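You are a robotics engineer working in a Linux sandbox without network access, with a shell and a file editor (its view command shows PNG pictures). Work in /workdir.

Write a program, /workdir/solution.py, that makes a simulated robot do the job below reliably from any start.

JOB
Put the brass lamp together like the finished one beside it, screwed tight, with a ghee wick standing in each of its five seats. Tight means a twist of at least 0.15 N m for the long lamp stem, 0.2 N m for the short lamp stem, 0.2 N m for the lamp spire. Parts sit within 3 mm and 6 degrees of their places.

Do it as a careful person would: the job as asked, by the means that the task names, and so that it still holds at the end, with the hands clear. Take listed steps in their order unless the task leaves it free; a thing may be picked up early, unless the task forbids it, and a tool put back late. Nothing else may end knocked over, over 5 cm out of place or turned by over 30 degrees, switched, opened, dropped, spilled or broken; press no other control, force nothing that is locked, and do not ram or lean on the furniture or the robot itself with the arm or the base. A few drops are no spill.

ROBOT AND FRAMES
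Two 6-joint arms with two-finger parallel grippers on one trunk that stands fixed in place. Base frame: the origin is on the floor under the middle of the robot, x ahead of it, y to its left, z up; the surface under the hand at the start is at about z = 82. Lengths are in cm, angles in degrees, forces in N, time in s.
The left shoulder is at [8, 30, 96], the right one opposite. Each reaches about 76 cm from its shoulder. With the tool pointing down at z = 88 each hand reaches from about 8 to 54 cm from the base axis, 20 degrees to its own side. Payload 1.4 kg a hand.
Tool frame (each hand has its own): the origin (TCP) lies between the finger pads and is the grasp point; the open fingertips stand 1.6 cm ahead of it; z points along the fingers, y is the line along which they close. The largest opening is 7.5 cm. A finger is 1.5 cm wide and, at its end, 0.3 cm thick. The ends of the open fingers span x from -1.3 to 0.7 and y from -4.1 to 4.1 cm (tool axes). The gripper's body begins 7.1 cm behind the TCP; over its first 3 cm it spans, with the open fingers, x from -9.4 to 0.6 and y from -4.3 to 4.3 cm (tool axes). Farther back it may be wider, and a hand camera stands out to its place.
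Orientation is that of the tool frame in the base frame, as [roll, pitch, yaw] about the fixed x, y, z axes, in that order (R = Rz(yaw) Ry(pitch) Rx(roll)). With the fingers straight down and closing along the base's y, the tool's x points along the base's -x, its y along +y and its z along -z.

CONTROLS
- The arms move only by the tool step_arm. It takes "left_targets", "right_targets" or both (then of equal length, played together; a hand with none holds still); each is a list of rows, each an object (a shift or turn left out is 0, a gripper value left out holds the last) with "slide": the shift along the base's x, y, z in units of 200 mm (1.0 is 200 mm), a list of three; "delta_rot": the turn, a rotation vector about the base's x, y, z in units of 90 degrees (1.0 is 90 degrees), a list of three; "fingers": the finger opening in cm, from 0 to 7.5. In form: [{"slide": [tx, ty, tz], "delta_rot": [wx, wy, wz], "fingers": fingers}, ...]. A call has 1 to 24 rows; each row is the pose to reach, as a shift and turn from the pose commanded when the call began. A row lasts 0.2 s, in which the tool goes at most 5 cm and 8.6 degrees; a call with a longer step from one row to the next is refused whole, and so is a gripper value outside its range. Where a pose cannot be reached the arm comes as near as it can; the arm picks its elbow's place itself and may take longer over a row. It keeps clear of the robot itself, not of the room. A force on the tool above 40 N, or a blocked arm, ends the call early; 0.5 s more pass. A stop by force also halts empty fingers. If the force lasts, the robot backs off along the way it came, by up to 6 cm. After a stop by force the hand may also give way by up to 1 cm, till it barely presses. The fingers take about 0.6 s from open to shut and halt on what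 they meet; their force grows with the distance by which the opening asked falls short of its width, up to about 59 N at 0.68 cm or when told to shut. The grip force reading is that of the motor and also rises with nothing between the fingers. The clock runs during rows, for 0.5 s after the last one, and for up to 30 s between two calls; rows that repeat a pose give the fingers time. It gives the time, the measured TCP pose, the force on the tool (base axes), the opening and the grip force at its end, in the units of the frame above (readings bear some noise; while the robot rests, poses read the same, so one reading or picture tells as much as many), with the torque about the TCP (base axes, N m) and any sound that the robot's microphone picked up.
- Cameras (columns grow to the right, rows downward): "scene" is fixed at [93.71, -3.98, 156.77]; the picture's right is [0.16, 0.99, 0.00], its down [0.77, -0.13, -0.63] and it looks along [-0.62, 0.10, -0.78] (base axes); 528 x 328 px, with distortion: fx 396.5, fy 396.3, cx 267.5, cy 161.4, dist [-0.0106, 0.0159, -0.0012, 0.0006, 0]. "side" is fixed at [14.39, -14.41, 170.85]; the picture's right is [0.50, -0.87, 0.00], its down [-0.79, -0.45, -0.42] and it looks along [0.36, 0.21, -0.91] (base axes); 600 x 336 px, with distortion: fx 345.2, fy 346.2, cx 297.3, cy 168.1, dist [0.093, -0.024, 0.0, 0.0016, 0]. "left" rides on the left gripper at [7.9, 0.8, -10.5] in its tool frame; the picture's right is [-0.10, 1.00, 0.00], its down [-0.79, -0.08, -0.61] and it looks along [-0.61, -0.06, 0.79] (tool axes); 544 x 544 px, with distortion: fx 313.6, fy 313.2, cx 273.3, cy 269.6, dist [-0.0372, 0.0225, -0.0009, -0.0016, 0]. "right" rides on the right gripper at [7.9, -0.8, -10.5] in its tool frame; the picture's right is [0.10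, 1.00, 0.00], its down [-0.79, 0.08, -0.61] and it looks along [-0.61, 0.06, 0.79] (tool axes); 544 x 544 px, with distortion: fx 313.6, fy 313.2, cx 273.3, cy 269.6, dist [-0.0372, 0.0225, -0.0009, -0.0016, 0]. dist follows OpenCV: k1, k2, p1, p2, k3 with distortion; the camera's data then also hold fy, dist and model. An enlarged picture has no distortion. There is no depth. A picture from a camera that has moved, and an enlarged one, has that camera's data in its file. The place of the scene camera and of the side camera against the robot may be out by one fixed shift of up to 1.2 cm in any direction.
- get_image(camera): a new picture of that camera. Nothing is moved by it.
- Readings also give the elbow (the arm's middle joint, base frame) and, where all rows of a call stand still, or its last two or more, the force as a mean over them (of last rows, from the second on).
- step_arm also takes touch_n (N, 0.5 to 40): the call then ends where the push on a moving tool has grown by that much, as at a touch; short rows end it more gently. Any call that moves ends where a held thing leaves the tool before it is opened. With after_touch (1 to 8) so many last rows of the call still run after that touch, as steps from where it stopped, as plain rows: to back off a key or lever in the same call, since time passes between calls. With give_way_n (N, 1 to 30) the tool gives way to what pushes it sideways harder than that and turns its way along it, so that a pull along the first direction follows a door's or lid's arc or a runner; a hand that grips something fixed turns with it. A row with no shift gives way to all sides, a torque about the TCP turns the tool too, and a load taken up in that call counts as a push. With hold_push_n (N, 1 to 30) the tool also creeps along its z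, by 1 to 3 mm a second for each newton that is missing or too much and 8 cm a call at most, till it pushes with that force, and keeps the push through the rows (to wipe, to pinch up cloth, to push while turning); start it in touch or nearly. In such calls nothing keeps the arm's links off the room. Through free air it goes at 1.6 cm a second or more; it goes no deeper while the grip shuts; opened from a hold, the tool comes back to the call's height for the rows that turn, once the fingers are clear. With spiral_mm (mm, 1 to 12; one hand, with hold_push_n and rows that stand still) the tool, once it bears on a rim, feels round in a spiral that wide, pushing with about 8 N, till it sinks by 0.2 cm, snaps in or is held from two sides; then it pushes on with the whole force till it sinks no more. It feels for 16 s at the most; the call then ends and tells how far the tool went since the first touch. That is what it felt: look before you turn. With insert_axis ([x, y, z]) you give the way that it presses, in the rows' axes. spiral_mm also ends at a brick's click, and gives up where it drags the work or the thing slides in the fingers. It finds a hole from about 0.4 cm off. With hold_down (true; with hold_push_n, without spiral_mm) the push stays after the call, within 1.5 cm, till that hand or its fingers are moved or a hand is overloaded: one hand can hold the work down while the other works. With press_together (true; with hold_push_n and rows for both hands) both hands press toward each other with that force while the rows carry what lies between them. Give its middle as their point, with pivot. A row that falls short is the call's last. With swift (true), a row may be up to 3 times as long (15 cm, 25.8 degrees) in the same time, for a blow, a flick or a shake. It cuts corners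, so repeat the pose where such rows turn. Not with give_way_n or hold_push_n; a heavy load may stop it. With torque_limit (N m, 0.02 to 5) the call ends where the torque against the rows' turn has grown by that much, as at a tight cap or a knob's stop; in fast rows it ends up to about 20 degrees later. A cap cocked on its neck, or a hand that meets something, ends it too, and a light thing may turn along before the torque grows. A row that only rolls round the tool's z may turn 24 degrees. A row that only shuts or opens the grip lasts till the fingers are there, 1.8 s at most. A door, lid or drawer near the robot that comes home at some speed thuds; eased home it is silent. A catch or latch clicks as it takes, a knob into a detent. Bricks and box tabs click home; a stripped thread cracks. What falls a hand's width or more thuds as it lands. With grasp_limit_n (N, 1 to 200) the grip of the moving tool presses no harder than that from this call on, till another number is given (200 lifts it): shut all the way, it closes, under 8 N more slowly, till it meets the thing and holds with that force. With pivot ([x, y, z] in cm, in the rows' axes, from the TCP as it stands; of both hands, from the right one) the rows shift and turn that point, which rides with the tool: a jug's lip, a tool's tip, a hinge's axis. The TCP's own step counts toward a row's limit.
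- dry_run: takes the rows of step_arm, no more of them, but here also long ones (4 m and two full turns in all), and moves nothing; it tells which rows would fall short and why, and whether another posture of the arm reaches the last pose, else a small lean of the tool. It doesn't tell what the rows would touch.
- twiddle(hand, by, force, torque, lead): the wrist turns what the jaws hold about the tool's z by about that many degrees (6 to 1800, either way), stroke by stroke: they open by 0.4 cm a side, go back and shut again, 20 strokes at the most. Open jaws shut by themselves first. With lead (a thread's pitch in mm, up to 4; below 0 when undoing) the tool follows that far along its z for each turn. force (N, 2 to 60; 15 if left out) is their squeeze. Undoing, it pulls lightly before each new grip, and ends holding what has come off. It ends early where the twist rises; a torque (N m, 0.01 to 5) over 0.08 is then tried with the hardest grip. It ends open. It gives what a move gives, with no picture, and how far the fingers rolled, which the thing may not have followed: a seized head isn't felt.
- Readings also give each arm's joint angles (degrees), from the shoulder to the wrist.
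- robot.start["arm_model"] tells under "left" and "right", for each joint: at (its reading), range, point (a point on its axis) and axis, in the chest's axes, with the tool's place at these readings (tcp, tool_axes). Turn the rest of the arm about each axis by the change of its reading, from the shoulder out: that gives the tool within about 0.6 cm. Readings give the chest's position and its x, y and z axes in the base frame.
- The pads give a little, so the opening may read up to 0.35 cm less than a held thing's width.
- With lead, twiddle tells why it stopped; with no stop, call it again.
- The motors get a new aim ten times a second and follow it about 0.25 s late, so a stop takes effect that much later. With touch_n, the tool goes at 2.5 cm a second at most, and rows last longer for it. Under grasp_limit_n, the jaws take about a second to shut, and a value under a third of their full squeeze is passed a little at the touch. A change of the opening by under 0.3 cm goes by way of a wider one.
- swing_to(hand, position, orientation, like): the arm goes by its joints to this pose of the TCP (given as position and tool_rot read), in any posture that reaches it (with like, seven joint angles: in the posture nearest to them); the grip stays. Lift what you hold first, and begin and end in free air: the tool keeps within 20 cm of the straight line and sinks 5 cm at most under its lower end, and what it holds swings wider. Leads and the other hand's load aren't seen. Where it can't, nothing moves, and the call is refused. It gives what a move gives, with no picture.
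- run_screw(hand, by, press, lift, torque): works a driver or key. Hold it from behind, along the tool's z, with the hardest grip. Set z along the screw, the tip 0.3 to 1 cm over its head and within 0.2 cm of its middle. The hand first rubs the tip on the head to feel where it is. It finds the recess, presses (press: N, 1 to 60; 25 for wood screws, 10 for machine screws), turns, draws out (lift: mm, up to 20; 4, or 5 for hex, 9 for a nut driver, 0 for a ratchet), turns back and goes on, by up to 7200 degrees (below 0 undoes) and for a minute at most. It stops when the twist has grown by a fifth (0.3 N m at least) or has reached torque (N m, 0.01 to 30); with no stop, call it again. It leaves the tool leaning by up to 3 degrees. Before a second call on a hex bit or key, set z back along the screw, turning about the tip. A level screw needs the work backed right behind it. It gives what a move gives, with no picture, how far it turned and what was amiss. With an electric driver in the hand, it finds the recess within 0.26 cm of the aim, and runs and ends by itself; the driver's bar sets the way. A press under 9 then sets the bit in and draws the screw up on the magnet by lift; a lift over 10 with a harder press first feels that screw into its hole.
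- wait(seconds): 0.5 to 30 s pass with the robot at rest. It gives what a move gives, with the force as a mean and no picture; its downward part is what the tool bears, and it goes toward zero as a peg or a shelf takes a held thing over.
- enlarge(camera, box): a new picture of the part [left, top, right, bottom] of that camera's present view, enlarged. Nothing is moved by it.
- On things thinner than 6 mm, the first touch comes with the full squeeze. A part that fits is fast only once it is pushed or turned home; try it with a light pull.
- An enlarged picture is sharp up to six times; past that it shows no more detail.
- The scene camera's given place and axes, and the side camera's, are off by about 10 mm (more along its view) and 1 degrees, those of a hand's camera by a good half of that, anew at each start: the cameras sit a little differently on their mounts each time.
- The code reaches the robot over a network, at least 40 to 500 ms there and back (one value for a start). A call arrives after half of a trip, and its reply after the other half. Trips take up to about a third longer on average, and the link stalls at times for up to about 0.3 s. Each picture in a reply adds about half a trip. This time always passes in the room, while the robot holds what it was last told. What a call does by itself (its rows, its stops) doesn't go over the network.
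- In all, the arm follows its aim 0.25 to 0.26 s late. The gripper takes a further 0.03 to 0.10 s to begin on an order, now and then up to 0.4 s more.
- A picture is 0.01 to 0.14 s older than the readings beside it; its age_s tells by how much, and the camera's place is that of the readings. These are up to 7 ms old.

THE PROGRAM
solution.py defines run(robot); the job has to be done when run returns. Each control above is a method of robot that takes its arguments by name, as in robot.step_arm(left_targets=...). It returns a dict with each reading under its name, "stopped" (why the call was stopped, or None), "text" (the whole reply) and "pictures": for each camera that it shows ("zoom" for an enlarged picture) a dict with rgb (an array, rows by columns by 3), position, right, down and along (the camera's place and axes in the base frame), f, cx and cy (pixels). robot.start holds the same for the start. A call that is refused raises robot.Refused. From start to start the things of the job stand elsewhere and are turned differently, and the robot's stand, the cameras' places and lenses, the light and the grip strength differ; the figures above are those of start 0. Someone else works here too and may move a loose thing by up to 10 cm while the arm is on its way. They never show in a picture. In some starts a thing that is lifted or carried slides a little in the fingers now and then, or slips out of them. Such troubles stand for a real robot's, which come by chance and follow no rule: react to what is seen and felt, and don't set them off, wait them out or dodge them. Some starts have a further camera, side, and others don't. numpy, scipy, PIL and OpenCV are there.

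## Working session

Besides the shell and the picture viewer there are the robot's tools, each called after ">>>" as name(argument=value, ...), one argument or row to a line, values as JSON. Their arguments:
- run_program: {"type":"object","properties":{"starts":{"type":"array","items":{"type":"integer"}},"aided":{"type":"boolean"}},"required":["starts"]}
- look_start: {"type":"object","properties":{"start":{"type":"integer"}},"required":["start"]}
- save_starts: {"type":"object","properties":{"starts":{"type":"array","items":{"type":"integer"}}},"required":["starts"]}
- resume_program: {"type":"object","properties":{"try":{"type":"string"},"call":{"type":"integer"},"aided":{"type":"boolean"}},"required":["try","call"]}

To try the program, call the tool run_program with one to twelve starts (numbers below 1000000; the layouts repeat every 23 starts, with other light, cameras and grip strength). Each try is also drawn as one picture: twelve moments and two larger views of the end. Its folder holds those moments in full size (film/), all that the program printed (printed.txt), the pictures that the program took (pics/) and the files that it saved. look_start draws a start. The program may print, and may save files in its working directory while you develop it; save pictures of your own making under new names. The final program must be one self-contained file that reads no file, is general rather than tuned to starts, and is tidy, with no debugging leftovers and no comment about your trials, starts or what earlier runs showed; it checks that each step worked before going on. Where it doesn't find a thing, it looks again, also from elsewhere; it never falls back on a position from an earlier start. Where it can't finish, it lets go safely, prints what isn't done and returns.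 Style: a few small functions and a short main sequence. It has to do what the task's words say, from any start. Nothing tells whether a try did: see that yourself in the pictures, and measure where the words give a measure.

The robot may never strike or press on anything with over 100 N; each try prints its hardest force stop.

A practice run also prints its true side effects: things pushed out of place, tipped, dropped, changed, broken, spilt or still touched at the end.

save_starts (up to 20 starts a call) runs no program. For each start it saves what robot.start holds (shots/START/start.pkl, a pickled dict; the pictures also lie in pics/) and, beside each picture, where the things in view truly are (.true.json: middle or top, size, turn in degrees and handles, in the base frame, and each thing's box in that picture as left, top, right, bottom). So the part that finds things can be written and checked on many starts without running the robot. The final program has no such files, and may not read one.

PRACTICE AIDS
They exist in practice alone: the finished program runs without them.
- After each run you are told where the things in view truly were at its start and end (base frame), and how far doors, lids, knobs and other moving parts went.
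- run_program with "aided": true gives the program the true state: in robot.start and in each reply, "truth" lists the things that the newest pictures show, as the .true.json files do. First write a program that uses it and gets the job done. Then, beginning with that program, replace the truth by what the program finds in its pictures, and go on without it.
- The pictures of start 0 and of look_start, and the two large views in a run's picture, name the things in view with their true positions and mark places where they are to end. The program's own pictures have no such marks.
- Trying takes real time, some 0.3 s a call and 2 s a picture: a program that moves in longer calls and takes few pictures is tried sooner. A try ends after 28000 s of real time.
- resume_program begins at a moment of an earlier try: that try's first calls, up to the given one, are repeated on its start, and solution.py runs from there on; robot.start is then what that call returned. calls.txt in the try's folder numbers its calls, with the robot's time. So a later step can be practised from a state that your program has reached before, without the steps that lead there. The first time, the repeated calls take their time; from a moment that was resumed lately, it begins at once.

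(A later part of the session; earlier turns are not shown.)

```bash
cd /workdir/dev; ls; wc -l src/*.py; cat fake.py; cat build.sh
```

```text
__pycache__
build.sh
dbg.py
dbg2.py
ed.py
exp1.py
exp2.py
exp3.py
exp4.py
exp5.py
exp6.py
exp7.py
fake.py
fitk.py
geom_old.py
lg.sh
lib0.py
mont.py
p.out
prof.json
prof_new.json
reach.py
rect.py
rl.py
rp.py
src
src_old1
src_old2
src_old3
src_old4
t1.py
t10.py
t11.py
t12.py
t13.py
t14.py
t15.py
t15.sh
t16.py
t16.sh
t17.py
t2.py
t3.py
t4.py
t5.py
t6.py
t7.py
t8.py
t9.py
tc.py
v0.py
  260 src/a_geometry.py
   60 src/b_parts.py
  196 src/c_vision.py
  167 src/d_arm.py
  194 src/e_scene.py
  233 src/f_find.py
  175 src/g_plan.py
  243 src/h_work.py
   48 src/i_main.py
 1576 total
# kinematic dry test of the whole sequence, no vision
import sys; sys.path.insert(0,'/workdir')
import solution as S
from solution import *
import t8, traceback
from multiprocessing import Pool
class Fake:
    class Refused(Exception): pass
    def __init__(s,st):
        s.start=st; s.t=0; s.n=0; s.T={a:pose(st[a+'_position'],Rotation.from_euler('xyz',st[a+'_tool_rot'],degrees=True).as_matrix()) for a in('left','right')}; s.w={a:7.5 for a in s.T}
    def step_arm(s,**k):
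        a='left' if 'left_targets' in k else 'right'; rows=k[a+'_targets']; T0=s.T[a]; s.n+=1; s.t+=.2*len(rows)+.8
        for r in rows:
            T=moved(T0,np.array(r['slide'])*20,np.array(r['delta_rot'])*90); d=difference(T,s.T[a])
            assert norm(d[0])<=5 and norm(d[1])<=8.6,d
            assert leeway(solve_joints(pose(-np.array([6,30*(1 if a=='left' else -1),96]))@T))>-1
            s.T[a]=T; s.w[a]=r.get('fingers',s.w[a])
        return {**s.start,'stopped':None,a+'_position':T[:3,3],a+'_tool_rot':Rotation.from_matrix(T[:3,:3]).as_euler('xyz',degrees=True),a+'_width':s.w[a]}
def grip(arm,t): arm.send([],t.grip.width); return True
S.grip=grip; S.look=lambda *a,**k:[]; S.match=lambda *a:1; S.find_yaw=lambda sc:None
Arm.sag=lambda s,q:0*q; Arm.lag=lambda s,q:0*q
_stroke=S.stroke; _co=S.carry_out; O=[]
def cs(sc): sc.book(sc.to_do[abs(seat_angles(sc)+85).argmin()],True)
S.check_seats=cs
def stroke(sc,part,lean,h,push,shift=np.array([.3,.5,0])):
    _stroke(sc,part,lean,h,push,shift+[.2,.3,0]); part.T[2,3]=sc.lamp.at(LEVEL[part.kind])[2]
    if len(h)!=7: O.append(f'[{"T" if push==0 else ""}{lean} {h[0]-h[-1]:.0f}]')
    return 1
def co(sc,m,*a):
    O.append(f'{m.thing.kind[:2]}{m.arm.name[0].upper()}{m.take.lean}'+(f'>{m.leave.lean}' if m.thing.lies else '')+(f'({m.take.ease:.1f})' if m.take.ease<1 else '')+(f'/{m.leave.ease:.1f}' if m.leave.ease<1 else '')+('' if a else '*')); _co(sc,m,*a)
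S.stroke=stroke; S.carry_out=co
def one(s):
    O.clear(); w=t8.world(s); r=Fake(w.robot.start); t0=time.process_time()
    def survey(sc,shift):
        if sc.zone: raise End()
        sc.things,sc.board,sc.zone,sc.home=w.things,w.board,w.zone,w.lamp.place.copy(); w.home=sc.home
        for a in sc.arms: leave_start(sc,a); park(sc,a)
    def attempt(sc,f,*a):
        try: f(sc,*a); return True
        except Trouble as t: O.append(f'!!{t} {[f.name for f in traceback.extract_tb(t.__traceback__)][2:]}')
    S.survey=survey; S.attempt=attempt; S.print=lambda *a:O.append('OK')
    try: S.run(r)
    except End: pass
    except Exception: O.append(traceback.format_exc())
    return f'{s}: '+' '.join(O)+f' {(w.lamp.place-w.home)[:2]} d{norm(w.lamp.place-w.all("finished lamp")[0].place):.1f} b{w.board_distance(w.lamp.place)-5.6:.1f} t{r.t:.0f} cpu{time.process_time()-t0:.0f}'
if __name__=='__main__':
    for o in Pool(2).imap(one,[int(x) for x in sys.argv[1:]] or range(23)): print(o,flush=True)
#!/bin/bash
cd /workdir/dev; cat src/[a-z]_*.py "$@" > /workdir/solution.py; python3 -c "import sys; sys.path.insert(0,'/workdir'); import solution"
```

```bash
cd /workdir/dev; cat src/a_*.py src/b_*.py src/c_*.py
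```

```text
import collections
import copy
import functools
import itertools

import cv2
import numpy as np
from scipy.optimize import least_squares
from scipy.spatial import ConvexHull, cKDTree
from scipy.spatial.transform import Rotation

UP = np.array([0.0, 0.0, 1.0])


class Trouble(Exception):
    """A step did not work."""


# ---------------------------------------------------------------- geometry (cm, degrees)

def norm(v):
    return np.sqrt(dot(v, v))


def unit(v):
    return v / np.maximum(norm(v), 1e-9)[..., None]


def dot(a, b):
    return np.einsum("...i,...i->...", a, b)


def turn(vector):
    return Rotation.from_rotvec(vector, degrees=True).as_matrix()


def turn_vector(matrix):
    return Rotation.from_matrix(matrix).as_rotvec(degrees=True)


def turn_between(a, b):
    """The shortest turn, as a vector, that takes direction a to direction b."""
    axis = np.cross(a, b)
    return unit(axis) * np.degrees(np.arctan2(norm(axis), a @ b))


def bearing(v):
    return np.degrees(np.arctan2(v[1], v[0]))


def pose(place=(0, 0, 0), axes=np.eye(3)):
    T = np.eye(4)
    T[:3, :3], T[:3, 3] = axes, place
    return T


def inverse(T):
    return pose(-T[:3, 3] @ T[:3, :3], T[:3, :3].T)


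def outer(T, points):
    return np.asarray(points, float) @ T[:3, :3].T + T[:3, 3]


def inner(T, points):
    return (points - T[:3, 3]) @ T[:3, :3]


def moved(T, shift=(0, 0, 0), by=(0, 0, 0), about=None):
    """Pose T turned about a point (its own origin by default), then shifted."""
    about = T[:3, 3] if about is None else about
    R = turn(by)
    return pose(about + R @ (T[:3, 3] - about) + shift, R @ T[:3, :3])


def difference(goal, T):
    return goal[:3, 3] - T[:3, 3], turn_vector(goal[:3, :3] @ T[:3, :3].T)


def ring(r, z, angles):
    return np.stack(np.broadcast_arrays(r * np.cos(angles), r * np.sin(angles), z), -1)


def joined(rows):
    return tuple(np.concatenate(column) for column in zip(*rows))


class Lathe:
    """A turned solid, given by its (radius, height) profile with the material on the left."""

    def __init__(self, *profile):
        self.profile = np.array(profile, float)
        self.start, self.span = self.profile[:-1], np.diff(self.profile, axis=0)
        self.normal = unit(self.span[:, ::-1] * [1, -1])
        counts = np.ceil(norm(self.span) / 0.16).astype(int)
        self.band = np.repeat(np.arange(len(counts)), counts)
        share = np.concatenate([(np.arange(n) + 0.5) / n for n in counts])
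        self.flank = self.start[self.band] + share[:, None] * self.span[self.band]
        counts = np.minimum(self.start[:, 0] * 36, 120).astype(int)
        self.corner = np.repeat(np.arange(len(counts)), counts)
        self.angle = np.concatenate([np.linspace(0, 2 * np.pi, n, endpoint=False) for n in counts])
        self.skin = np.vstack([ring(r, z, np.linspace(0, 2 * np.pi, 2 + int(7 * r))) for r, z in
                               [*self.start, *self.flank[::7]]])

    def flank_edges(self, eye):
        (r, z), (nr, nz) = self.flank.T, self.normal[self.band].T
        cosine = (nr * r + nz * (z - eye[2])) / (nr * norm(eye[:2]) + 1e-9)
        seen = np.tile(np.flatnonzero(abs(cosine) < 0.97), 2)
        sign = np.repeat([1, -1], len(seen) // 2)
        angle = np.arctan2(eye[1], eye[0]) + sign * np.arccos(cosine[seen])
        return ring(r[seen], z[seen], angle), ring(nr[seen], nz[seen], angle), np.ones(len(seen), bool)

    def corner_edges(self, eye):
        points = ring(*self.start[self.corner].T, self.angle)
        before, after = self.normal[self.corner - 1], self.normal[self.corner]
        facing = [dot(ring(*n.T, self.angle), eye - points) > 0 for n in (before, after)]
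        convex = before[:, 0] * after[:, 1] > before[:, 1] * after[:, 0]
        rim = (facing[0] != facing[1]) & convex
        seen = rim | (facing[0] & facing[1] & (dot(before, after) < 0.72))
        across = unit(np.cross(ring(1, 0, self.angle + np.pi / 2), eye - points))
        across *= np.where(dot(across, ring(*(before + after).T, self.angle)) < 0, -1, 1)[:, None]
        return points[seen], across[seen], rim[seen]

    def edges(self, eye):
        """Edge points as seen from eye, their outward directions, and which lie on a silhouette."""
        return joined([self.flank_edges(eye), self.corner_edges(eye)])

    def hides(self, points, eye):
        p, d = points, unit(eye - points)
        nr, nz = self.normal.T
        level = dot(self.normal, self.start) - nz * p[:, 2:]
        a = nr ** 2 * (1 - d[:, 2:] ** 2) - (nz * d[:, 2:]) ** 2 + 1e-12
        b = nr ** 2 * dot(p[:, :2], d[:, :2])[:, None] + level * nz * d[:, 2:]
        c = nr ** 2 * dot(p[:, :2], p[:, :2])[:, None] - level ** 2
        root = np.sqrt(np.maximum(b * b - a * c, 0))
        t = np.stack([-b - root, -b + root]) / a
        hit = p[:, None] + t[..., None] * d[:, None]
        off = np.stack([np.hypot(hit[..., 0], hit[..., 1]), hit[..., 2]], -1) - self.start
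        share = dot(off, self.span) / dot(self.span, self.span)
        real = (abs(dot(off, self.normal)) < 1e-3) & (abs(share - 0.5) <= 0.5)
        return (real & (t > 0.12) & (t < norm(eye - points)[:, None])).any((0, 2))


class Block:
    """A convex solid, given by its corners; its edges are not looked for."""

    def __init__(self, corners):
        self.skin = np.array(corners, float)
        self.planes = np.unique(ConvexHull(self.skin).equations.round(5), axis=0)

    def edges(self, eye):
        return np.zeros((0, 3)), np.zeros((0, 3)), np.zeros(0, bool)

    def distance(self, points):
        return (self.planes[:, :3] @ points.T + self.planes[:, 3:]).max(0)

    def hides(self, points, eye):
        height = points @ self.planes[:, :3].T + self.planes[:, 3]
        slope = (eye - points) @ self.planes[:, :3].T + 1e-12
        enter = np.where(slope < 0, -height / slope, 0).max(1)
        leave = np.where(slope > 0, -height / slope, 1).min(1)
        return np.maximum(enter, 0) < np.minimum(leave, 1)


class Wire:
    """A thin edge through the given points; outward is away from inside, which is yellower if golden."""

    def __init__(self, points, inside, golden=True):
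        points = np.array(points, float)
        length = np.r_[0, np.cumsum(norm(np.diff(points, axis=0)))]
        self.skin = np.stack([np.interp(np.arange(0, length[-1], 0.15), length, x) for x in points.T], 1)
        self.along, self.inside, self.golden = np.gradient(self.skin, axis=0), np.array(inside, float), golden

    def edges(self, eye):
        across = unit(np.cross(self.along, eye - self.skin))
        across *= np.sign(dot(across, self.skin - self.inside).sum())
        steps = norm(np.gradient(unit(self.skin - eye), axis=0))
        _, even = np.unique(np.cumsum(steps) // np.quantile(steps, 0.8), return_index=True)
        return self.skin[even], across[even], np.full(len(even), self.golden)

    def hides(self, points, eye):
        return np.zeros(len(points), bool)


def box(xs, ys, zs):
    return Block(list(itertools.product(xs, ys, zs)))


class Thing:
    """A rigid thing at pose T, made of (solid, offset) pieces."""

    def __init__(self, kind, T, pieces=None):
        self.kind, self.T, self.pieces = kind, T, pieces or PIECES[kind]

    @property
    def place(self):
        return self.T[:3, 3]

    @property
    def axis(self):
        return self.T[:3, 2]

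    @property
    def tilt(self):
        return np.degrees(np.arctan2(norm(self.axis[:2]), self.axis[2]))

    @property
    def leans(self):
        return self.tilt > 12

    @property
    def lies(self):
        return self.tilt > 50

    @property
    def grip(self):
        return (LYING_GRIP if self.lies else GRIP)[self.kind]

    @property
    def bottom(self):
        return self.skin()[:, 2].min()

    @property
    def is_raised(self):
        return self.bottom > COUNTER + 2

    @property
    def is_round(self):
        return all(isinstance(solid, Lathe) for solid, _ in self.pieces)

    def placed(self, T):
        return Thing(self.kind, T, self.pieces)

    def at(self, height):
        return self.place + height * self.axis

    def skin(self):
        return outer(self.T, np.vstack([solid.skin + offset for solid, offset in self.pieces]))

    def edges(self, eye):
        rows = [(offset, *solid.edges(inner(self.T, eye) - offset)) for solid, offset in self.pieces]
        points, across, rim = joined([(p + offset, a, r) for offset, p, a, r in rows])
        return outer(self.T, points), across @ self.T[:3, :3].T, rim

    def hides(self, points, eye):
        points, eye = inner(self.T, points), inner(self.T, eye)
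        rays, hidden = unit(points - eye), np.zeros(len(points), bool)
        for solid, offset in self.pieces:
            middle, radius = bounds(solid)
            toward = middle + offset - eye
            near = ~hidden & (toward @ toward - (rays @ toward) ** 2 < radius ** 2)
            if near.any():
                hidden[near] = solid.hides(points[near] - offset, eye - offset)
        return hidden


@functools.cache
def bounds(solid):
    middle = (solid.skin.min(0) + solid.skin.max(0)) / 2
    return middle, norm(solid.skin - middle).max() + 0.1


# ---------------------------------------------------------------- the parts

COUNTER, BOARD_THICKNESS, BOARD_HALF = 82.0, 0.9, np.array([14.0, 12.5])
ORIGIN = np.zeros(3)
SEATS = ring(4.62, 0.62, np.radians(np.arange(0, 360, 72)))
SPOUT = np.arange(-13, 14.0)
SHAPES = {
    "foot": Lathe((0, 0), (5.58, 0), (5.58, .31), (5.2, .4), (5.1, .83), (3.41, 1.28), (3.27, 1.61),
                  (2.04, 2.1), (1.55, 2.8), (1.68, 2.95), (1.58, 3.14), (.38, 3.14), (.38, 4.15),
                  (.24, 4.4), (0, 4.4)),
    "long stem": Lathe((0, 0), (1.47, 0), (1.47, .3), (1.15, .86), (1.27, 1.23), (1.69, 1.81), (1.81, 2.31),
                       (1.86, 2.84), (1.77, 3.2), (1.28, 4.09), (1.04, 4.78), (.93, 5.63), (1.31, 5.92),
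                       (.97, 6.6), (1.4, 6.97), (.37, 6.97), (.37, 9.51), (.24, 9.7), (0, 9.7)),
    "collar": Lathe((.5, 0), (1.53, 0), (2.55, .33), (2.65, .58), (2.59, 1.11), (1.34, 1.5), (.59, 1.5), (.5, 0)),
    "short stem": Lathe((0, 0), (1.37, 0), (1.37, .31), (1.04, .72), (1.27, 1.45), (1.26, 2.73), (.97, 3.54),
                        (1.17, 4.14), (1.44, 4.46), (1.8, 4.71), (.39, 4.71), (.39, 8.28), (.23, 8.6), (0, 8.6)),
    "dish": Lathe((.43, 0), (4.19, 0), (6.35, .65), (6.92, 1.65), (6.59, 1.65), (6.01, .65), (1.23, .65),
                  (1.23, 2.6), (.43, 2.6), (.43, 0)),
    "spire": Lathe((0, 0), (1.24, 0), (1.24, .32), (.88, .69), (1.36, 1.45), (1.52, 2.04), (1.52, 2.88),
                   (1.35, 3.27), (.83, 4.08), (.57, 4.58), (.73, 5.05), (.65, 5.3), (.39, 5.8), (.09, 7), (0, 7)),
    "wick": Lathe((0, 0), (1.05, 0), (1.05, 1.3), (.38, 1.94), (.29, 1.94), (.1, 3.22), (0, 3.22)),
    "seat": Lathe((1.46, 0), (1.36, .33), (1.27, 0), (1.46, 0)),
}
PIECES = {kind: [(shape, ORIGIN)] for kind, shape in SHAPES.items()}
PIECES["dish"] += [(SHAPES["seat"], seat) for seat in SEATS]
PIECES["dish"] += [(Wire(ring(6.92 + 1.38 * np.exp(-(SPOUT / 6.3) ** 2), 1.68, np.radians(SPOUT + a)), (0, 0, 1.68)),
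                    ORIGIN) for a in range(0, 360, 72)]
CORNERS = BOARD_HALF * [(1, 1), (-1, 1), (-1, -1), (1, -1), (1, 1)]
PIECES["board"] = [(Wire(np.c_[CORNERS, [z] * 5], BOARD_THICKNESS / 2 * UP), ORIGIN) for z in (0, BOARD_THICKNESS)]
PIECES["board"] += [(box(*CORNERS[::2].T, (0, BOARD_THICKNESS - 0.25)), ORIGIN)]

# Height of each part's underside in the lamp, from the bottom up.
LEVEL = {"long stem": 3.2, "collar": 10.22, "short stem": 11.74, "dish": 16.56, "spire": 19.18}
WICK_PLACES = [tuple(seat + (LEVEL["dish"] + 0.04) * UP) for seat in SEATS]
STEPS = [(kind, (0, 0, LEVEL[kind])) for kind in LEVEL] + [("wick", place) for place in WICK_PLACES]
THREADED, THREAD_LENGTH = ("long stem", "short stem", "spire"), 0.6
# Where a part is gripped: above its underside and ahead of the TCP; its width there; its weight and the
# squeeze (N); and by how much the open fingers are wider. A standing wick is taken by its tip.
Grip = collections.namedtuple("Grip", "height depth width weight squeeze play", defaults=(200, 2.2))
GRIP = {"long stem": Grip(2.6, 0.1, 3.7, 4.0), "collar": Grip(1.1, 0.95, 5.3, 2.0),
        "short stem": Grip(4.65, 0.3, 3.6, 2.0), "dish": Grip(2.05, 0.7, 2.45, 6.5),
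        "spire": Grip(2.4, 0.2, 3.05, 2.0), "wick": Grip(3.05, 0.85, 0.55, 0.0, 6, 1.4)}
GRIP["lamp"] = GRIP["spire"]._replace(height=LEVEL["spire"] + GRIP["spire"].height)
LYING_GRIP = GRIP | {"short stem": Grip(2.0, 0.95, 2.8, 2.0), "wick": Grip(1.0, 0.95, 2.1, 0.0, 6, 1.1)}
# The tilts at which a part can come to rest.
TILTS = {"long stem": (0, 97), "short stem": (0, 84), "spire": (0, 85, 109), "wick": (0, 30, 90, 117)}


def resting_place(kind, place):
    """Where a part comes to rest on the lamp before any screwing."""
    return place + THREAD_LENGTH * (kind in THREADED) * UP


def lamp_pieces(steps):
    return PIECES["foot"] + [(solid, offset + place) for kind, place in steps for solid, offset in PIECES[kind]]


PIECES["finished lamp"] = lamp_pieces(STEPS)


# ---------------------------------------------------------------- fitting shapes to pictures

SEEN = 0.3  # share of its outline that a thing must show


class Camera:
    def __init__(self, T):
        self.T = T


def given_pose(picture):
    axes = np.array([picture[key] for key in ("right", "down", "along")]).T
    return pose(picture["position"], Rotation.from_matrix(axes).as_matrix())


def packed(image):
    """The image in whole hundredths, which takes half the memory."""
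    return np.rint(100 * image).astype(np.int16)


def sample(packed_image, pixels):
    rows = np.array_split(pixels.astype(np.float32).reshape(len(pixels), -1, 2), 1 + len(pixels) // 30000)
    values = np.concatenate([cv2.remap(packed_image, part, None, cv2.INTER_LINEAR) for part in rows])
    return values.reshape(pixels.shape[:-1] + packed_image.shape[2:]) * np.float32(0.01)


class View:
    """A picture without distortion, its camera, and the robot's links that may hide things in it."""

    def __init__(self, picture, camera, links=()):
        self.camera, self.links, self.rgb = camera, list(links), picture["rgb"]
        self.f, self.centre = picture["f"], np.array([picture["cx"], picture["cy"]])
        self.size, self.fields = np.array(self.rgb.shape[1::-1]), {}
        if "dist" in picture:
            lens, ideal = (np.array([[self.f, 0, self.centre[0]], [0, fy, self.centre[1]], [0, 0, 1]])
                           for fy in (picture["fy"], self.f))
            grid = cv2.initUndistortRectifyMap(lens, np.array(picture["dist"], float), None, ideal,
                                               self.rgb.shape[1::-1], cv2.CV_32FC1)
            self.rgb = cv2.remap(self.rgb, *grid, cv2.INTER_CUBIC, borderMode=cv2.BORDER_REPLICATE)
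        r, g, b = cv2.GaussianBlur(self.rgb.astype(np.float32), (0, 0), 0.9).transpose(2, 0, 1)
        yellow, red = (g - b) / (r + 25), (r - g) / (r + 25)
        self.gold = np.clip((yellow - np.maximum(0.8 * red, 0.08) + np.maximum(yellow - 0.3, 0) - 0.04) / 0.24, 0, 1)
        tone = np.dstack([0.2 * (r + g + b), 0.5 * (r + g) - b, r - g])
        self.slopes = [packed(cv2.Sobel(tone, -1, *order, scale=1 / 8)) for order in ((1, 0), (0, 1))]

    @property
    def eye(self):
        return self.camera.T[:3, 3]

    def project(self, points):
        p = inner(self.camera.T, points)
        return self.centre + self.f * p[..., :2] / np.maximum(p[..., 2:], 0.1)

    def shows(self, points, things=()):
        pixels = self.project(points)
        seen = ((pixels > 3) & (pixels < self.size - 4)).all(1)
        for thing in [*self.links, *things]:
            if seen.any():
                seen[seen] = ~thing.hides(points[seen], self.eye)
        return seen

    def edges(self, thing, others=()):
        """The thing's edge points in sight; their outward directions in space and in pixels a cm."""
        points, across, rim = thing.edges(self.eye)
        seen = self.shows(points + 0.015 * across, {thing, *others})
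        points, across = points[seen], across[seen]
        return points, across, (self.project(points + 0.01 * across) - self.project(points)) * 100, rim[seen]

    def outline(self, thing):
        """Some points of the thing's silhouette, in the picture or not, and their outward directions in it."""
        points, across, rim = thing.edges(self.eye)
        some = np.flatnonzero(rim)[::1 + rim.sum() // 150]
        some = some[~thing.hides(points[some] + 0.015 * across[some], self.eye)]
        return points[some], self.project(points[some] + 0.01 * across[some]) - self.project(points[some])

    def is_golden(self, points):
        return sample(packed(cv2.dilate(self.gold, np.ones((9, 9)))), self.project(points)) > 0.5

    def field(self, blur):
        """Blurred maps of the edges' direction and of the way in which the picture turns golden."""
        if blur not in self.fields:
            self.fields = dict(list(self.fields.items())[-1:])
            gx, gy = (slope * np.float32(0.01) for slope in self.slopes)
            xx, yy, xy = dot(gx, gx), dot(gy, gy), dot(gx, gy)
            lines = cv2.GaussianBlur(np.dstack([xx - yy, 2 * xy]) / (xx + yy + 9)[..., None], (0, 0), blur)
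            rise = np.dstack(np.gradient(cv2.GaussianBlur(self.gold, (0, 0), blur))[::-1]) * blur * 2.5
            self.fields[blur] = packed(np.dstack([lines, rise / np.sqrt(dot(rise, rise) + 0.15)[..., None]]))
        return self.fields[blur]

    def agreement(self, points, outward, rim, blur):
        """How well each of many placings of the same edge points suits the picture, point by point."""
        x, y = unit(outward).T
        return dot(sample(self.field(blur), self.project(points)), np.c_[x * x - y * y, 2 * x * y, -x * rim, -y * rim])

    def offsets(self, points, outward, rim, reach):
        """Pixels from each edge point to the best edge within reach, and how clear that edge is."""
        steps, across = np.arange(-reach - 1, reach + 2), unit(outward)[:, None, None]
        along = across[..., ::-1] * [1, -1]
        grid = self.project(points)[:, None, None] + steps[:, None, None] * across + np.c_[[-1.5, 0, 1.5]] * along
        slope = np.stack([sample(s, grid).mean(2) for s in self.slopes], -1)
        crossing = dot(slope, across)
        strength = norm(crossing)
        value = np.maximum(strength - norm(dot(slope, along)) - 0.5 * rim[:, None] * crossing[..., 1], 0)
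        peak = (strength[:, 1:-1] >= strength[:, :-2]) & (strength[:, 1:-1] > strength[:, 2:])
        score = peak * (value / (value + 6) * np.exp(-0.5 * (steps / reach) ** 2))[:, 1:-1]
        rows, best = np.arange(len(points)), score.argmax(1)
        a, b, c = (strength[rows, best + k] for k in range(3))
        return steps[best + 1] + np.clip(0.5 * (a - c) / np.minimum(a - 2 * b + c, -1e-6), -0.5, 0.5), score[rows, best]


def search(views, things, mover, spread, blurs=(8, 8, 6, 4, 3, 2), others=()):
    """Coarse fit: moves a thing or a camera, within spread (shift, turn), to where the outlines agree best."""
    rng, spread = np.random.default_rng(0), np.array(spread, float)
    start, best, cover = mover.T, np.zeros(6), np.eye(6)
    yellower = not (mover in things and mover.kind == "wick" and mover.is_raised)
    for blur in blurs:
        trials = np.vstack([best, rng.multivariate_normal(best, cover, 1200)])
        poses = np.tile(start, (len(trials), 1, 1))
        poses[:, :3, :3] = turn((trials * spread)[:, 3:]) @ start[:3, :3]
        poses[:, :3, 3] += (trials * spread)[:, :3]
        change = poses @ inverse(mover.T) if mover in things else mover.T @ np.linalg.inv(poses)
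        scores = [np.zeros((len(trials), 1))]
        for view in views:
            points, _, outward, rim = joined([view.edges(thing, others) for thing in things])
            some = rng.permutation(np.flatnonzero(rim | ~rim.any()))[:300]
            if len(some):
                placed = points[some] @ change[:, :3, :3].transpose(0, 2, 1) + change[:, None, :3, 3]
                scores.append(view.agreement(placed, outward[some], rim[some] & yellower, blur))
        top = trials[np.argsort(0.002 * dot(trials, trials) - np.hstack(scores).mean(1))[:30]]
        best, cover = top[:5].mean(0), 1.2 * np.cov(top.T) + 4e-4 * np.eye(6)
        mover.T = moved(start, *np.split(best * spread, 2))


def refine(views, things, free, reaches=(6, 4, 3, 2, 2), others=(), expected=()):
    """Fine fit of all in free, a dict from thing or camera to its spread about its expected or present pose."""
    spread = np.maximum(np.concatenate(list(free.values())), 1e-4)
    total = np.ravel([difference(mover.T, dict(expected).get(mover, mover.T)) for mover in free])
    for reach in reaches:
        normal, pull = np.diag(spread ** -2.0), -total / spread ** 2
        for view, thing in itertools.product(views, things):
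            if thing not in free and view.camera not in free:
                continue
            points, across, outward, rim = view.edges(thing, [*things, *others])
            if len(points) < 8:
                continue
            off, clear = view.offsets(points, outward, rim, reach)
            weight = clear / (1 + (off / (0.35 * reach)) ** 2) * np.where(rim, 1, 0.5) / reach ** 2
            slope = np.hstack([((mover is thing) - (mover is view.camera)) * norm(outward)[:, None]
                               * np.c_[across, np.radians(np.cross(points - mover.T[:3, 3], across))] for mover in free])
            normal += slope.T @ (slope * weight[:, None])
            pull += slope.T @ (off * weight)
        step = np.linalg.solve(normal, pull)
        total += step
        for mover, change in zip(free, step.reshape(-1, 2, 3)):
            mover.T = moved(mover.T, *change)


def hits(views, thing, others=()):
    """For each point of the thing's outline that is in sight, whether it lies on an edge."""
    found = [np.zeros(0, bool)]
    for view in views:
        points, _, outward, rim = view.edges(thing, others)
        if rim.any():
            off, clear = view.offsets(points[rim], outward[rim], rim[rim], 4)
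            found.append((clear > 0.25) & (abs(off) < 0.9 + 0.035 * norm(outward[rim])))
    return np.concatenate(found)


def match(views, thing, others=()):
    found = hits(views, thing, others)
    return found.sum() / max(len(found), 25)


def evidence(views, thing, others=()):
    """How strongly the pictures speak for the thing; standing upright is taken to be likelier."""
    return (hits(views, thing, others) - (0.5 if thing.lies else 0.4)).sum()


def fit(views, things, mover, error, others):
    """Fits a thing or a camera from where it is expected and, unless that suits well, from ever wider searches."""
    start, results = mover.T, []
    for blurs, widening, enough in (((), 1, 0.72), ((8, 6, 4, 3, 2), 1, 0.72), ((4, 3, 2), 1, 0.45), ((14, 10, 8, 6, 4, 3, 2), 3, 0)):
        mover.T = start
        search(views, things, mover, widening * error, blurs, others)
        refine(views, things, {mover: error}, (6, 4, 3, 2), others)
        found = np.concatenate([hits(views, thing, others) for thing in things])
        results.append(((found - 0.3).sum(), found.sum() / max(len(found), 1), mover.T))
        _, share, mover.T = max(results, key=lambda result: result[0])
        if share >= enough:
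            break


def spread(shift, tilt, lift=None, spin=0):
    return np.array([shift, shift, shift if lift is None else lift, tilt, tilt, spin], float)
```

```bash
cd /workdir/dev; cat src/d_*.py src/e_*.py
```

```text
# ---------------------------------------------------------------- the arms

JOINT_LOW, JOINT_HIGH = np.array([-140, -88, 28, -88, -88, -118]), np.array([140, 118, 172, 88, 88, 118])
JOINT_PLACES = [(0, 0, 0), (2, 0, 0), (0, 0, 26.4), (-6, 0, 24.5), (0, 0, 7.4), (0, 0, 0)]
JOINT_AXES = np.array([(0, 0, 1), (0, 1, 0), (0, 1, 0), (0, 1, 0), (-1, 0, 0), (0, 0, 1)])
STIFFNESS = np.radians([80, 80, 80, 11, 11, 11])  # N m a degree
FRICTION_LAG = np.array([0.2, 0.08, 0.6, 0.4, 0.5, 0.35])  # degrees, without load
MOST_TRIM = np.array([0.6, 0.8, 0.8, 2, 1.5, 1])
MOST_LEAD = 8.5  # degrees; a joint that falls much shorter of its aim counts as blocked
WRIST_TO_TOOL = np.array([4.4, 0, 16.63])
SHUT, WIDE_OPEN = 0.22, 7.5
FINGER_OUTLINE = np.array([(-4.6, 0, -4.1), (-2.1, 0, -0.3), (-0.6, 0, 1.5), (0.52, 0, 1.53), (0.57, 0.27, 1.54),
                           (0.58, 0.75, -1.18), (0.57, 1.42, -2.78), (0.67, 2.22, -4.96), (0.66, 2.51, -6.44)])
# Cross-sections of a finger: z, least x, thickness.
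FINGER_SECTIONS = [(1.6, -0.6, 0.3), (-1.2, -2.7, 0.8), (-5.0, -5.4, 2.25), (-7.1, -9.4, 2.6)]
FINGERS = {side: [(Block([(x, side * y, z) for z, back, thick in pair for x in (back, 0.65) for y in (0, thick)]), ORIGIN)
                  for pair in itertools.pairwise(FINGER_SECTIONS)] for side in (1, -1)}
PALM = [(box((-9.4, 1.3), (-4.8, 4.8), (-10.3, -7.1)), ORIGIN), (box((-7.4, -1.4), (-3, 3), (-20, -10)), ORIGIN)]
LINKS = {1: box((-4, 4), (-4.5, 4.5), (0, 30)), 2: box((-9.5, 0), (-4, 4), (0, 28)), 3: box((-10, 3.5), (-4.5, 4.5), (-3, 11))}


def link_poses(q):
    """The poses of the six links and of the tool, from the shoulder."""
    steps = [pose(place, axes) for place, axes in zip(JOINT_PLACES, turn(JOINT_AXES * q[:, None]))]
    return list(itertools.accumulate([*steps, pose(WRIST_TO_TOOL)], np.matmul))


def solve_joints(T):
    """Joint angles for a tool pose given from the shoulder; out of reach, the elbow comes out straight."""
    wrist, z = outer(T, -WRIST_TO_TOOL), T[:3, 2]
    out = unit(wrist * [1, 1, 0])
    side = np.array([-out[1], out[0], 0])
    hand = np.arctan2(z[2], z @ out)
    r, h = wrist @ out - 2 - 7.4 * np.cos(hand), wrist[2] - 7.4 * np.sin(hand)
    upper = np.arctan2(h, r) + np.arccos(min(1, (r * r + h * h + 60.71) / (52.8 * np.hypot(r, h))))
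    fore = np.arctan2(h - 26.4 * np.sin(upper), r - 26.4 * np.cos(upper)) - np.arctan2(6, 24.5)
    return np.degrees([np.arctan2(out[1], out[0]), np.pi / 2 - upper, upper - fore, fore - hand,
                       np.arcsin(z @ side), np.arctan2(T[:3, 0] @ side, T[:3, 1] @ side)])


def leeway(q):
    return min((q - JOINT_LOW).min(), (JOINT_HIGH - q).min())


def tool_axes(heading, lean):
    """Fingers that point down, leaning by lean toward heading, and close level."""
    return turn(heading * UP) @ turn([0, 180 - lean, 0])


class Arm:
    """One arm, with what the pictures have told of the difference between its readings and the truth."""

    def __init__(self, robot, name):
        self.robot, self.name, self.side = robot, name, 1 if name == "left" else -1
        self.shoulder, self.zeros, self.tip = pose((6, 30 * self.side, 96)), np.zeros(6), np.eye(4)
        self.load, self.hold, self.has_moved = None, None, False
        self.note(robot.start)
        self.aim, self.miss, self.trim, self.lift = self.q, 0, 0, 0
        self.mount = Camera(inverse(self.T) @ given_pose(robot.start["pictures"][name]))
        lens = [(x, y, z) for x in (-1.4, 1.4) for y in (-1.4, 1.4) for z in (-2.6, 0.2)]
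        stalk = [(x, 0.6 * self.side + y, z + dz) for x, z in ((-2, -13), (8, -12)) for y in (-.9, .9) for dz in (-1, 1)]
        self.housing = [(Block(outer(self.mount.T, lens)), ORIGIN), (Block(stalk), ORIGIN)]

    def note(self, reply):
        axes = Rotation.from_euler("xyz", reply[self.name + "_tool_rot"], degrees=True).as_matrix()
        self.q = solve_joints(pose(np.subtract(reply[self.name + "_position"], (6, 30 * self.side, 96)), axes))
        self.width, self.squeeze, self.moment = (reply[self.name + key] for key in ("_width", "_grasp_force", "_moment"))
        if self.load:
            self.load.T = self.T @ self.hold

    @property
    def T(self):
        return self.pose_at(self.q)

    def pose_at(self, q):
        return self.shoulder @ link_poses(q + self.zeros)[-1] @ self.tip

    def joints_for(self, T):
        return solve_joints(inverse(self.shoulder) @ T @ inverse(self.tip)) - self.zeros

    def heading_to(self, point):
        return bearing(point - self.shoulder[:3, 3])

    def links(self, q=None, width=None):
        """The two fingers, the palm, the camera and the arm's links."""
        poses = [self.shoulder @ T for T in link_poses((self.q if q is None else q) + self.zeros)]
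        tool, half = poses[-1] @ self.tip, (self.width if width is None else width) / 2
        return ([Thing("finger", tool @ pose((0, side * half, 0)), FINGERS[side]) for side in FINGERS]
                + [Thing("palm", tool, PALM), Thing("camera", tool, self.housing)]
                + [Thing("link", poses[i], [(LINKS[i], ORIGIN)]) for i in LINKS])

    def calibrate(self, joints, views):
        """Fits the joints' zeros and the shoulder's pose to the hand's views taken at these joint angles."""
        sights = [(q, view.camera.T @ inverse(self.mount.T)) for q, view in zip(joints, views)]
        prior = np.array([0.7, 0.7, 0.7, 4, 4, 4, 2.5, 2.5, 1, 0.6, 0.6, 1.2])

        def misfit(x):
            self.zeros, self.shoulder = x[:6], pose(x[6:9] + (6, 30 * self.side, 96), turn(x[9:]))
            errors = [np.concatenate(difference(T, self.pose_at(q))) / spread(0.1, 0.2, spin=0.2) for q, T in sights]
            return np.concatenate([x / prior, *errors])

        return abs(misfit(least_squares(misfit, np.zeros(12), loss="soft_l1", f_scale=2).x)).max()

    def sag(self, q):
        """By how much the soft joints must be led for the hand to push upward with self.lift newtons."""
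        *links, tool = link_poses(q)
        levers = [np.cross(T[:3, :3] @ axis, (tool - T)[:3, 3])[2] for T, axis in zip(links, JOINT_AXES)]
        lead = self.lift * np.array(levers) / 100 / STIFFNESS
        return lead / max(1, abs(lead).max() / MOST_LEAD)

    def lag(self, q):
        """By how much each joint trails its aim through friction, which grows with its load."""
        return FRICTION_LAG + 0.11 * abs(self.sag(q)) + 0.016 * norm(link_poses(q)[-1][:2, 3]) * np.eye(6)[1]

    def send(self, aims, width=None, **options):
        """Sets the fingers, then plays joint aims, one a row."""
        aims, self.has_moved = aims if width is None else [self.aim, *aims], True
        for first in range(0, len(aims), 24):
            rows, begin = [], link_poses(self.aim)[-1]
            for self.aim in aims[first:first + 24]:
                shift, by = difference(link_poses(self.aim)[-1], begin)
                rows.append({"slide": (shift / 20).round(6).tolist(), "delta_rot": (by / 90).round(6).tolist()})
            if width is not None:
                rows[0]["fingers"] = float(np.clip(width, 0, WIDE_OPEN))
            reply = self.robot.step_arm(**{self.name + "_targets": rows}, **options)
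            self.note(reply)
            if reply["stopped"]:
                self.aim, self.miss, self.trim = self.q, 0, 0
                raise Trouble(f"the {self.name} arm was stopped: {reply['stopped']}")

    def follow(self, path, pace=1.0, rest=0, lead=1.0, **options):
        """Goes through joint angles, aiming ahead of friction and load."""
        aims, reached, sense = [self.aim], self.q, np.zeros(6)
        for q in np.clip(path, JOINT_LOW, JOINT_HIGH):
            turns = abs(q - reached) > 0.1
            sense, reached = np.where(turns, np.sign(q - reached), sense), np.where(turns, q, reached)
            aim = reached + self.sag(q) + self.trim + lead * sense * self.lag(q)
            steps = itertools.pairwise(link_poses(between)[-1] for between in np.linspace(aims[-1], aim, 5))
            rate = max(max(norm(shift) / 4, norm(by) / 8) for shift, by in itertools.starmap(difference, steps))
            aims += list(np.linspace(aims[-1], aim, 2 + int(4 * rate / pace))[1:])
        self.send(aims[1:] + aims[-1:] * rest, **options)
        self.miss = reached - self.q

    def glide(self, T, **options):
        """Goes straight to a pose."""
        start, (shift, by) = self.T, difference(T, self.T)
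        shares = np.linspace(0, 1, 2 + int(max(norm(shift) / 2, norm(by) / 7.4)))[1:]
        self.follow([self.joints_for(moved(start, s * shift, s * by)) for s in shares], **options)

    def settle(self, T, within=0.15, point=ORIGIN):
        """Corrects the free hand's pose till this point of the tool is within so much of where T has it."""
        for attempt in range(12):
            if norm((outer(T, point) - outer(self.T, point)) / within) < 1 + attempt / 10 and norm(difference(T, self.T)[1]) < 1.3:
                break
            self.trim = np.clip(self.trim + self.miss / (2 + attempt / 2), -MOST_TRIM, MOST_TRIM)
            self.glide(T, pace=0.5, lead=0.62)

    def relax(self):
        """Aims at where the arm is, so that it neither pushes nor lifts."""
        self.lift = self.trim = 0
        self.follow([self.q])

    def dip(self, depth):
        """Lowers the hand from the shoulder alone, so that no other joint can swerve it."""
        self.follow([self.q + np.degrees(depth / norm(link_poses(self.q)[-1][:2, 3])) * np.eye(6)[1]], pace=0.12)


# ---------------------------------------------------------------- the scene: looking and moving in it

class Scene:
    def __init__(self, robot):
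        self.robot, self.things, self.board = robot, [], Thing("board", pose())
        self.left, self.right = self.arms = Arm(robot, "left"), Arm(robot, "right")
        self.lenses = robot.start["pictures"]
        self.camera = Camera(given_pose(self.lenses["scene"]))
        self.done, self.zone, self.home = [], None, None

    @property
    def to_do(self):
        return [step for step in STEPS if step not in self.done]

    @property
    def lost(self):
        """The kinds of which things are missing."""
        needed = collections.Counter(["finished lamp", "lamp"] + [kind for kind, _ in self.to_do])
        return list(needed - collections.Counter(thing.kind for thing in self.things))

    @property
    def lamp(self):
        return self.any("lamp")[0]

    def any(self, kind):
        if not self.all(kind):
            raise Trouble(f"the {kind} was not found")
        return self.all(kind)

    def book(self, step, is_done):
        self.done = [other for other in self.done if other != step] + [step] * bool(is_done)
        self.lamp.pieces = lamp_pieces(self.done)

    def other(self, arm):
        return self.right if arm is self.left else self.left

    def all(self, kind):
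        return [thing for thing in self.things if thing.kind == kind]

    def without(self, *things):
        return [thing for thing in self.things if thing not in things]

    def board_distance(self, points):
        """How far outside the board's edge the points lie; negative over the board."""
        return (abs(inner(self.board.T, points)[..., :2]) - BOARD_HALF).max(-1)

    def ground(self, points, margin=0.0):
        return COUNTER + BOARD_THICKNESS * (self.board_distance(points) < margin)

    def links(self, camera=None):
        return [link for arm in self.arms for link in arm.links() if (arm.name, link.kind) != (camera, "camera")]

    def hand_view(self, arm):
        picture, arm.tip = self.robot.get_image(camera=arm.name)["pictures"][arm.name], np.eye(4)
        return View(picture, Camera(arm.T @ arm.mount.T), self.links(arm.name))

    def enlarged(self, name, frame):
        return self.robot.enlarge(camera=name, box=[round(edge) for edge in frame])["pictures"]["zoom"]

    def mosaic(self):
        """The scene camera's whole view, pieced together from nine enlargements."""
        lens = self.lenses["scene"]
        size = np.array(lens["rgb"].shape[1::-1])
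        whole = {key: 3 * lens[key] + (key != "f") for key in ("f", "cx", "cy")}
        whole["rgb"] = cv2.resize(lens["rgb"], None, fx=3, fy=3)
        for corner in itertools.product((0, 0.325, 0.65), repeat=2):
            tile = self.enlarged("scene", np.r_[size * corner, size * corner + size * 0.35])
            scale = whole["f"] / tile["f"]
            shift = [whole[key] - scale * tile[key] for key in ("cx", "cy")]
            cv2.warpAffine(tile["rgb"], np.c_[scale * np.eye(2), shift], (3 * size).tolist(), whole["rgb"],
                           borderMode=cv2.BORDER_TRANSPARENT)
        return View(whole, self.camera, self.links())

    def close_ups(self, point, radius, arm):
        """Enlarged views of a point from the scene camera and from this arm's, where they have it in sight."""
        views = []
        for name, T in (("scene", self.camera.T), (arm.name, arm.T @ arm.mount.T)):
            lens, (x, y, depth) = self.lenses[name], inner(T, point)
            size = np.array(lens["rgb"].shape[1::-1])
            pixel = np.array([lens["cx"], lens["cy"]]) + lens["f"] * np.array([x, y]) / max(depth, 1)
            half = size * np.clip(lens["f"] * radius / depth / size[1], 1 / 12, 0.5)
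            if (abs(pixel - size / 2) < size / 2).all():
                middle = np.clip(pixel, half, size - half)
                views.append(View(self.enlarged(name, np.r_[middle - half, middle + half]), Camera(T), self.links(name)))
        return views


class Room:
    """What an arm must keep clear of: the counter, all things but those worked on, and the other arm (parked for work)."""

    def __init__(self, scene, arm, *work):
        self.scene, self.arm, other = scene, arm, scene.other(arm)
        links = other.links(other.joints_for(watch_pose(other)) if work else None)
        points = np.vstack([thing.skin() for thing in scene.without(arm.load, *work) + links])
        if work:
            points = points[(norm(points - work[0].place) > 4) | (points[:, 2] > work[0].bottom + 0.6)]
        self.points, self.tree = points, cKDTree(points)

    def gaps(self, q, width=None):
        """How far the arm and its load are from everything, but for the fingers from the counter; and that."""
        links = self.arm.links(q, width)
        gap = 6.0
        for link in links:
            near = inner(link.T, self.points[norm(self.points - link.place) < (17 if link.kind == "finger" else 33)])
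            gap = min(gap, *(solid.distance(near).min(initial=gap) for solid, _ in link.pieces))
        if self.arm.load:
            load = Thing(self.arm.load.kind, self.arm.pose_at(q) @ self.arm.hold)
            gap = min(gap, self.tree.query(load.skin(), distance_upper_bound=6)[0].min() - 0.3)
        heights = [(skin[:, 2] - self.scene.ground(skin, 0.2)).min() for skin in map(Thing.skin, links[:4])]
        return min(gap, *heights[2:]), min(heights[:2])


def travel(scene, arm, T, width=None):
    """Takes the hand to a pose by the shortest way round the things that is clear."""
    room, ends, arm.trim = Room(scene, arm), (arm.T, T), 0

    def stations(end):
        back = unit((arm.shoulder - end)[:3, 3] * [1, 1, 0])
        shifts = list(itertools.product((0, 5, 11, 17), (0, 8, 16, 24), (0, -9, 9))) @ np.array([UP, back, np.cross(UP, back)])
        own, *more = (arm.joints_for(moved(end, shift)) for shift in shifts)
        return [tuple(own)] + [tuple(q) for q in more if leeway(q) > 2 and gap(tuple(q)) > 1.8]

    @functools.cache
    def gap(q):
        return min(room.gaps(np.array(q), width))

    def need(q):
        """The gap to keep; near an end it need not be wider than it is there."""
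        far = [norm(difference(arm.pose_at(q), end)[0]) for end in ends]
        return min(2.1, max(gap(first[0]), far[0] / 4), max(gap(last[0]), far[1] / 4)) - 0.3

    @functools.cache
    def is_clear(a, b):
        return all(gap(tuple(q)) >= need(q) for q in np.linspace(a, b, 3 + int(abs(np.subtract(a, b)).max() / 2.5))[::-1])

    first, last = map(stations, ends)
    ways = [list(dict.fromkeys([first[0], a, b, last[0]])) for a in first for b in last]
    for way in sorted(ways, key=lambda way: norm(np.diff(way, axis=0)).sum()):
        if leeway(np.array(last[0])) > 0 and all(itertools.starmap(is_clear, itertools.pairwise(way))):
            return arm.follow(np.repeat(way, 2, axis=0)[1:], pace=0.7 if arm.load else 1, width=width)
    raise Trouble(f"the {arm.name} arm has no clear way")


def reach_pose(arm, direction, distance, height, heading, lean):
    place = arm.shoulder[:3, 3] * [1, 1, 0] + ring(distance, height, np.radians(direction))
    return pose(place, tool_axes(direction + heading, lean))


def watch_pose(arm):
    return reach_pose(arm, -10 * arm.side, 21, 104, -48 * arm.side, 55)


def park(scene, arm):
    """Draws the hand back to where its camera watches the work."""
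    if norm(difference(watch_pose(arm), arm.T)[0]) > 2:
        travel(scene, arm, watch_pose(arm), WIDE_OPEN)
        arm.relax()


def leave_start(scene, arm):
    """Lifts the hand over the parts, first stepping out from under the finished lamp's dish if need be."""
    room, start = Room(scene, arm), arm.T
    palm = outer(start, (-4, 0, -8))
    away = sum((unit((palm - lamp.place) * [1, 1, 0]) for lamp in scene.all("finished lamp")), ORIGIN)
    for step in range(7):
        if min(room.gaps(arm.joints_for(moved(start, step * away + rise * UP)))[0] for rise in range(0, 10, 2)) > 1.2:
            break
    arm.follow([arm.joints_for(moved(start, step * away + rise * UP)) for rise in (0.3, 4, 8)], pace=0.5)


def look(scene, arm, free, close_to=None):
    """Corrects the hand's pose and those of the free things, the first above all, by its picture and by close-ups of a point."""
    views = [scene.hand_view(arm)] + ([] if close_to is None else scene.close_ups(close_to, 8, scene.other(arm)))
    marks, eye = scene.without(arm.load) + [scene.board], views[0].camera
    cameras = {view.camera: spread(0.3, 0.1, spin=0.1) for view in views} | {eye: spread(0.22, 0.4, spin=0.4)}
    expected = {camera: camera.T for camera in cameras}
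    for view in views:
        fit([view], marks, view.camera, cameras[view.camera], scene.things)
    if arm.load:
        arm.load.T = eye.T @ inverse(arm.mount.T) @ arm.hold
    for thing in list(free)[:1]:
        fit(views, [thing], thing, free[thing], scene.things)
    refine(views, scene.things + [scene.board], cameras | free, expected=expected)
    arm.tip = inverse(arm.T) @ eye.T @ inverse(arm.mount.T)
    if arm.load:
        arm.hold = inverse(arm.T) @ arm.load.T
        if abs(outer(arm.hold, arm.load.grip.height * UP)[1]) > 0.6:
            raise Trouble(f"the {arm.load.kind} is not between the fingers")
    for thing in free:
        if match(views, thing, scene.things) < SEEN:
            raise Trouble(f"the {thing.kind} is not where it was expected")
    return views
```

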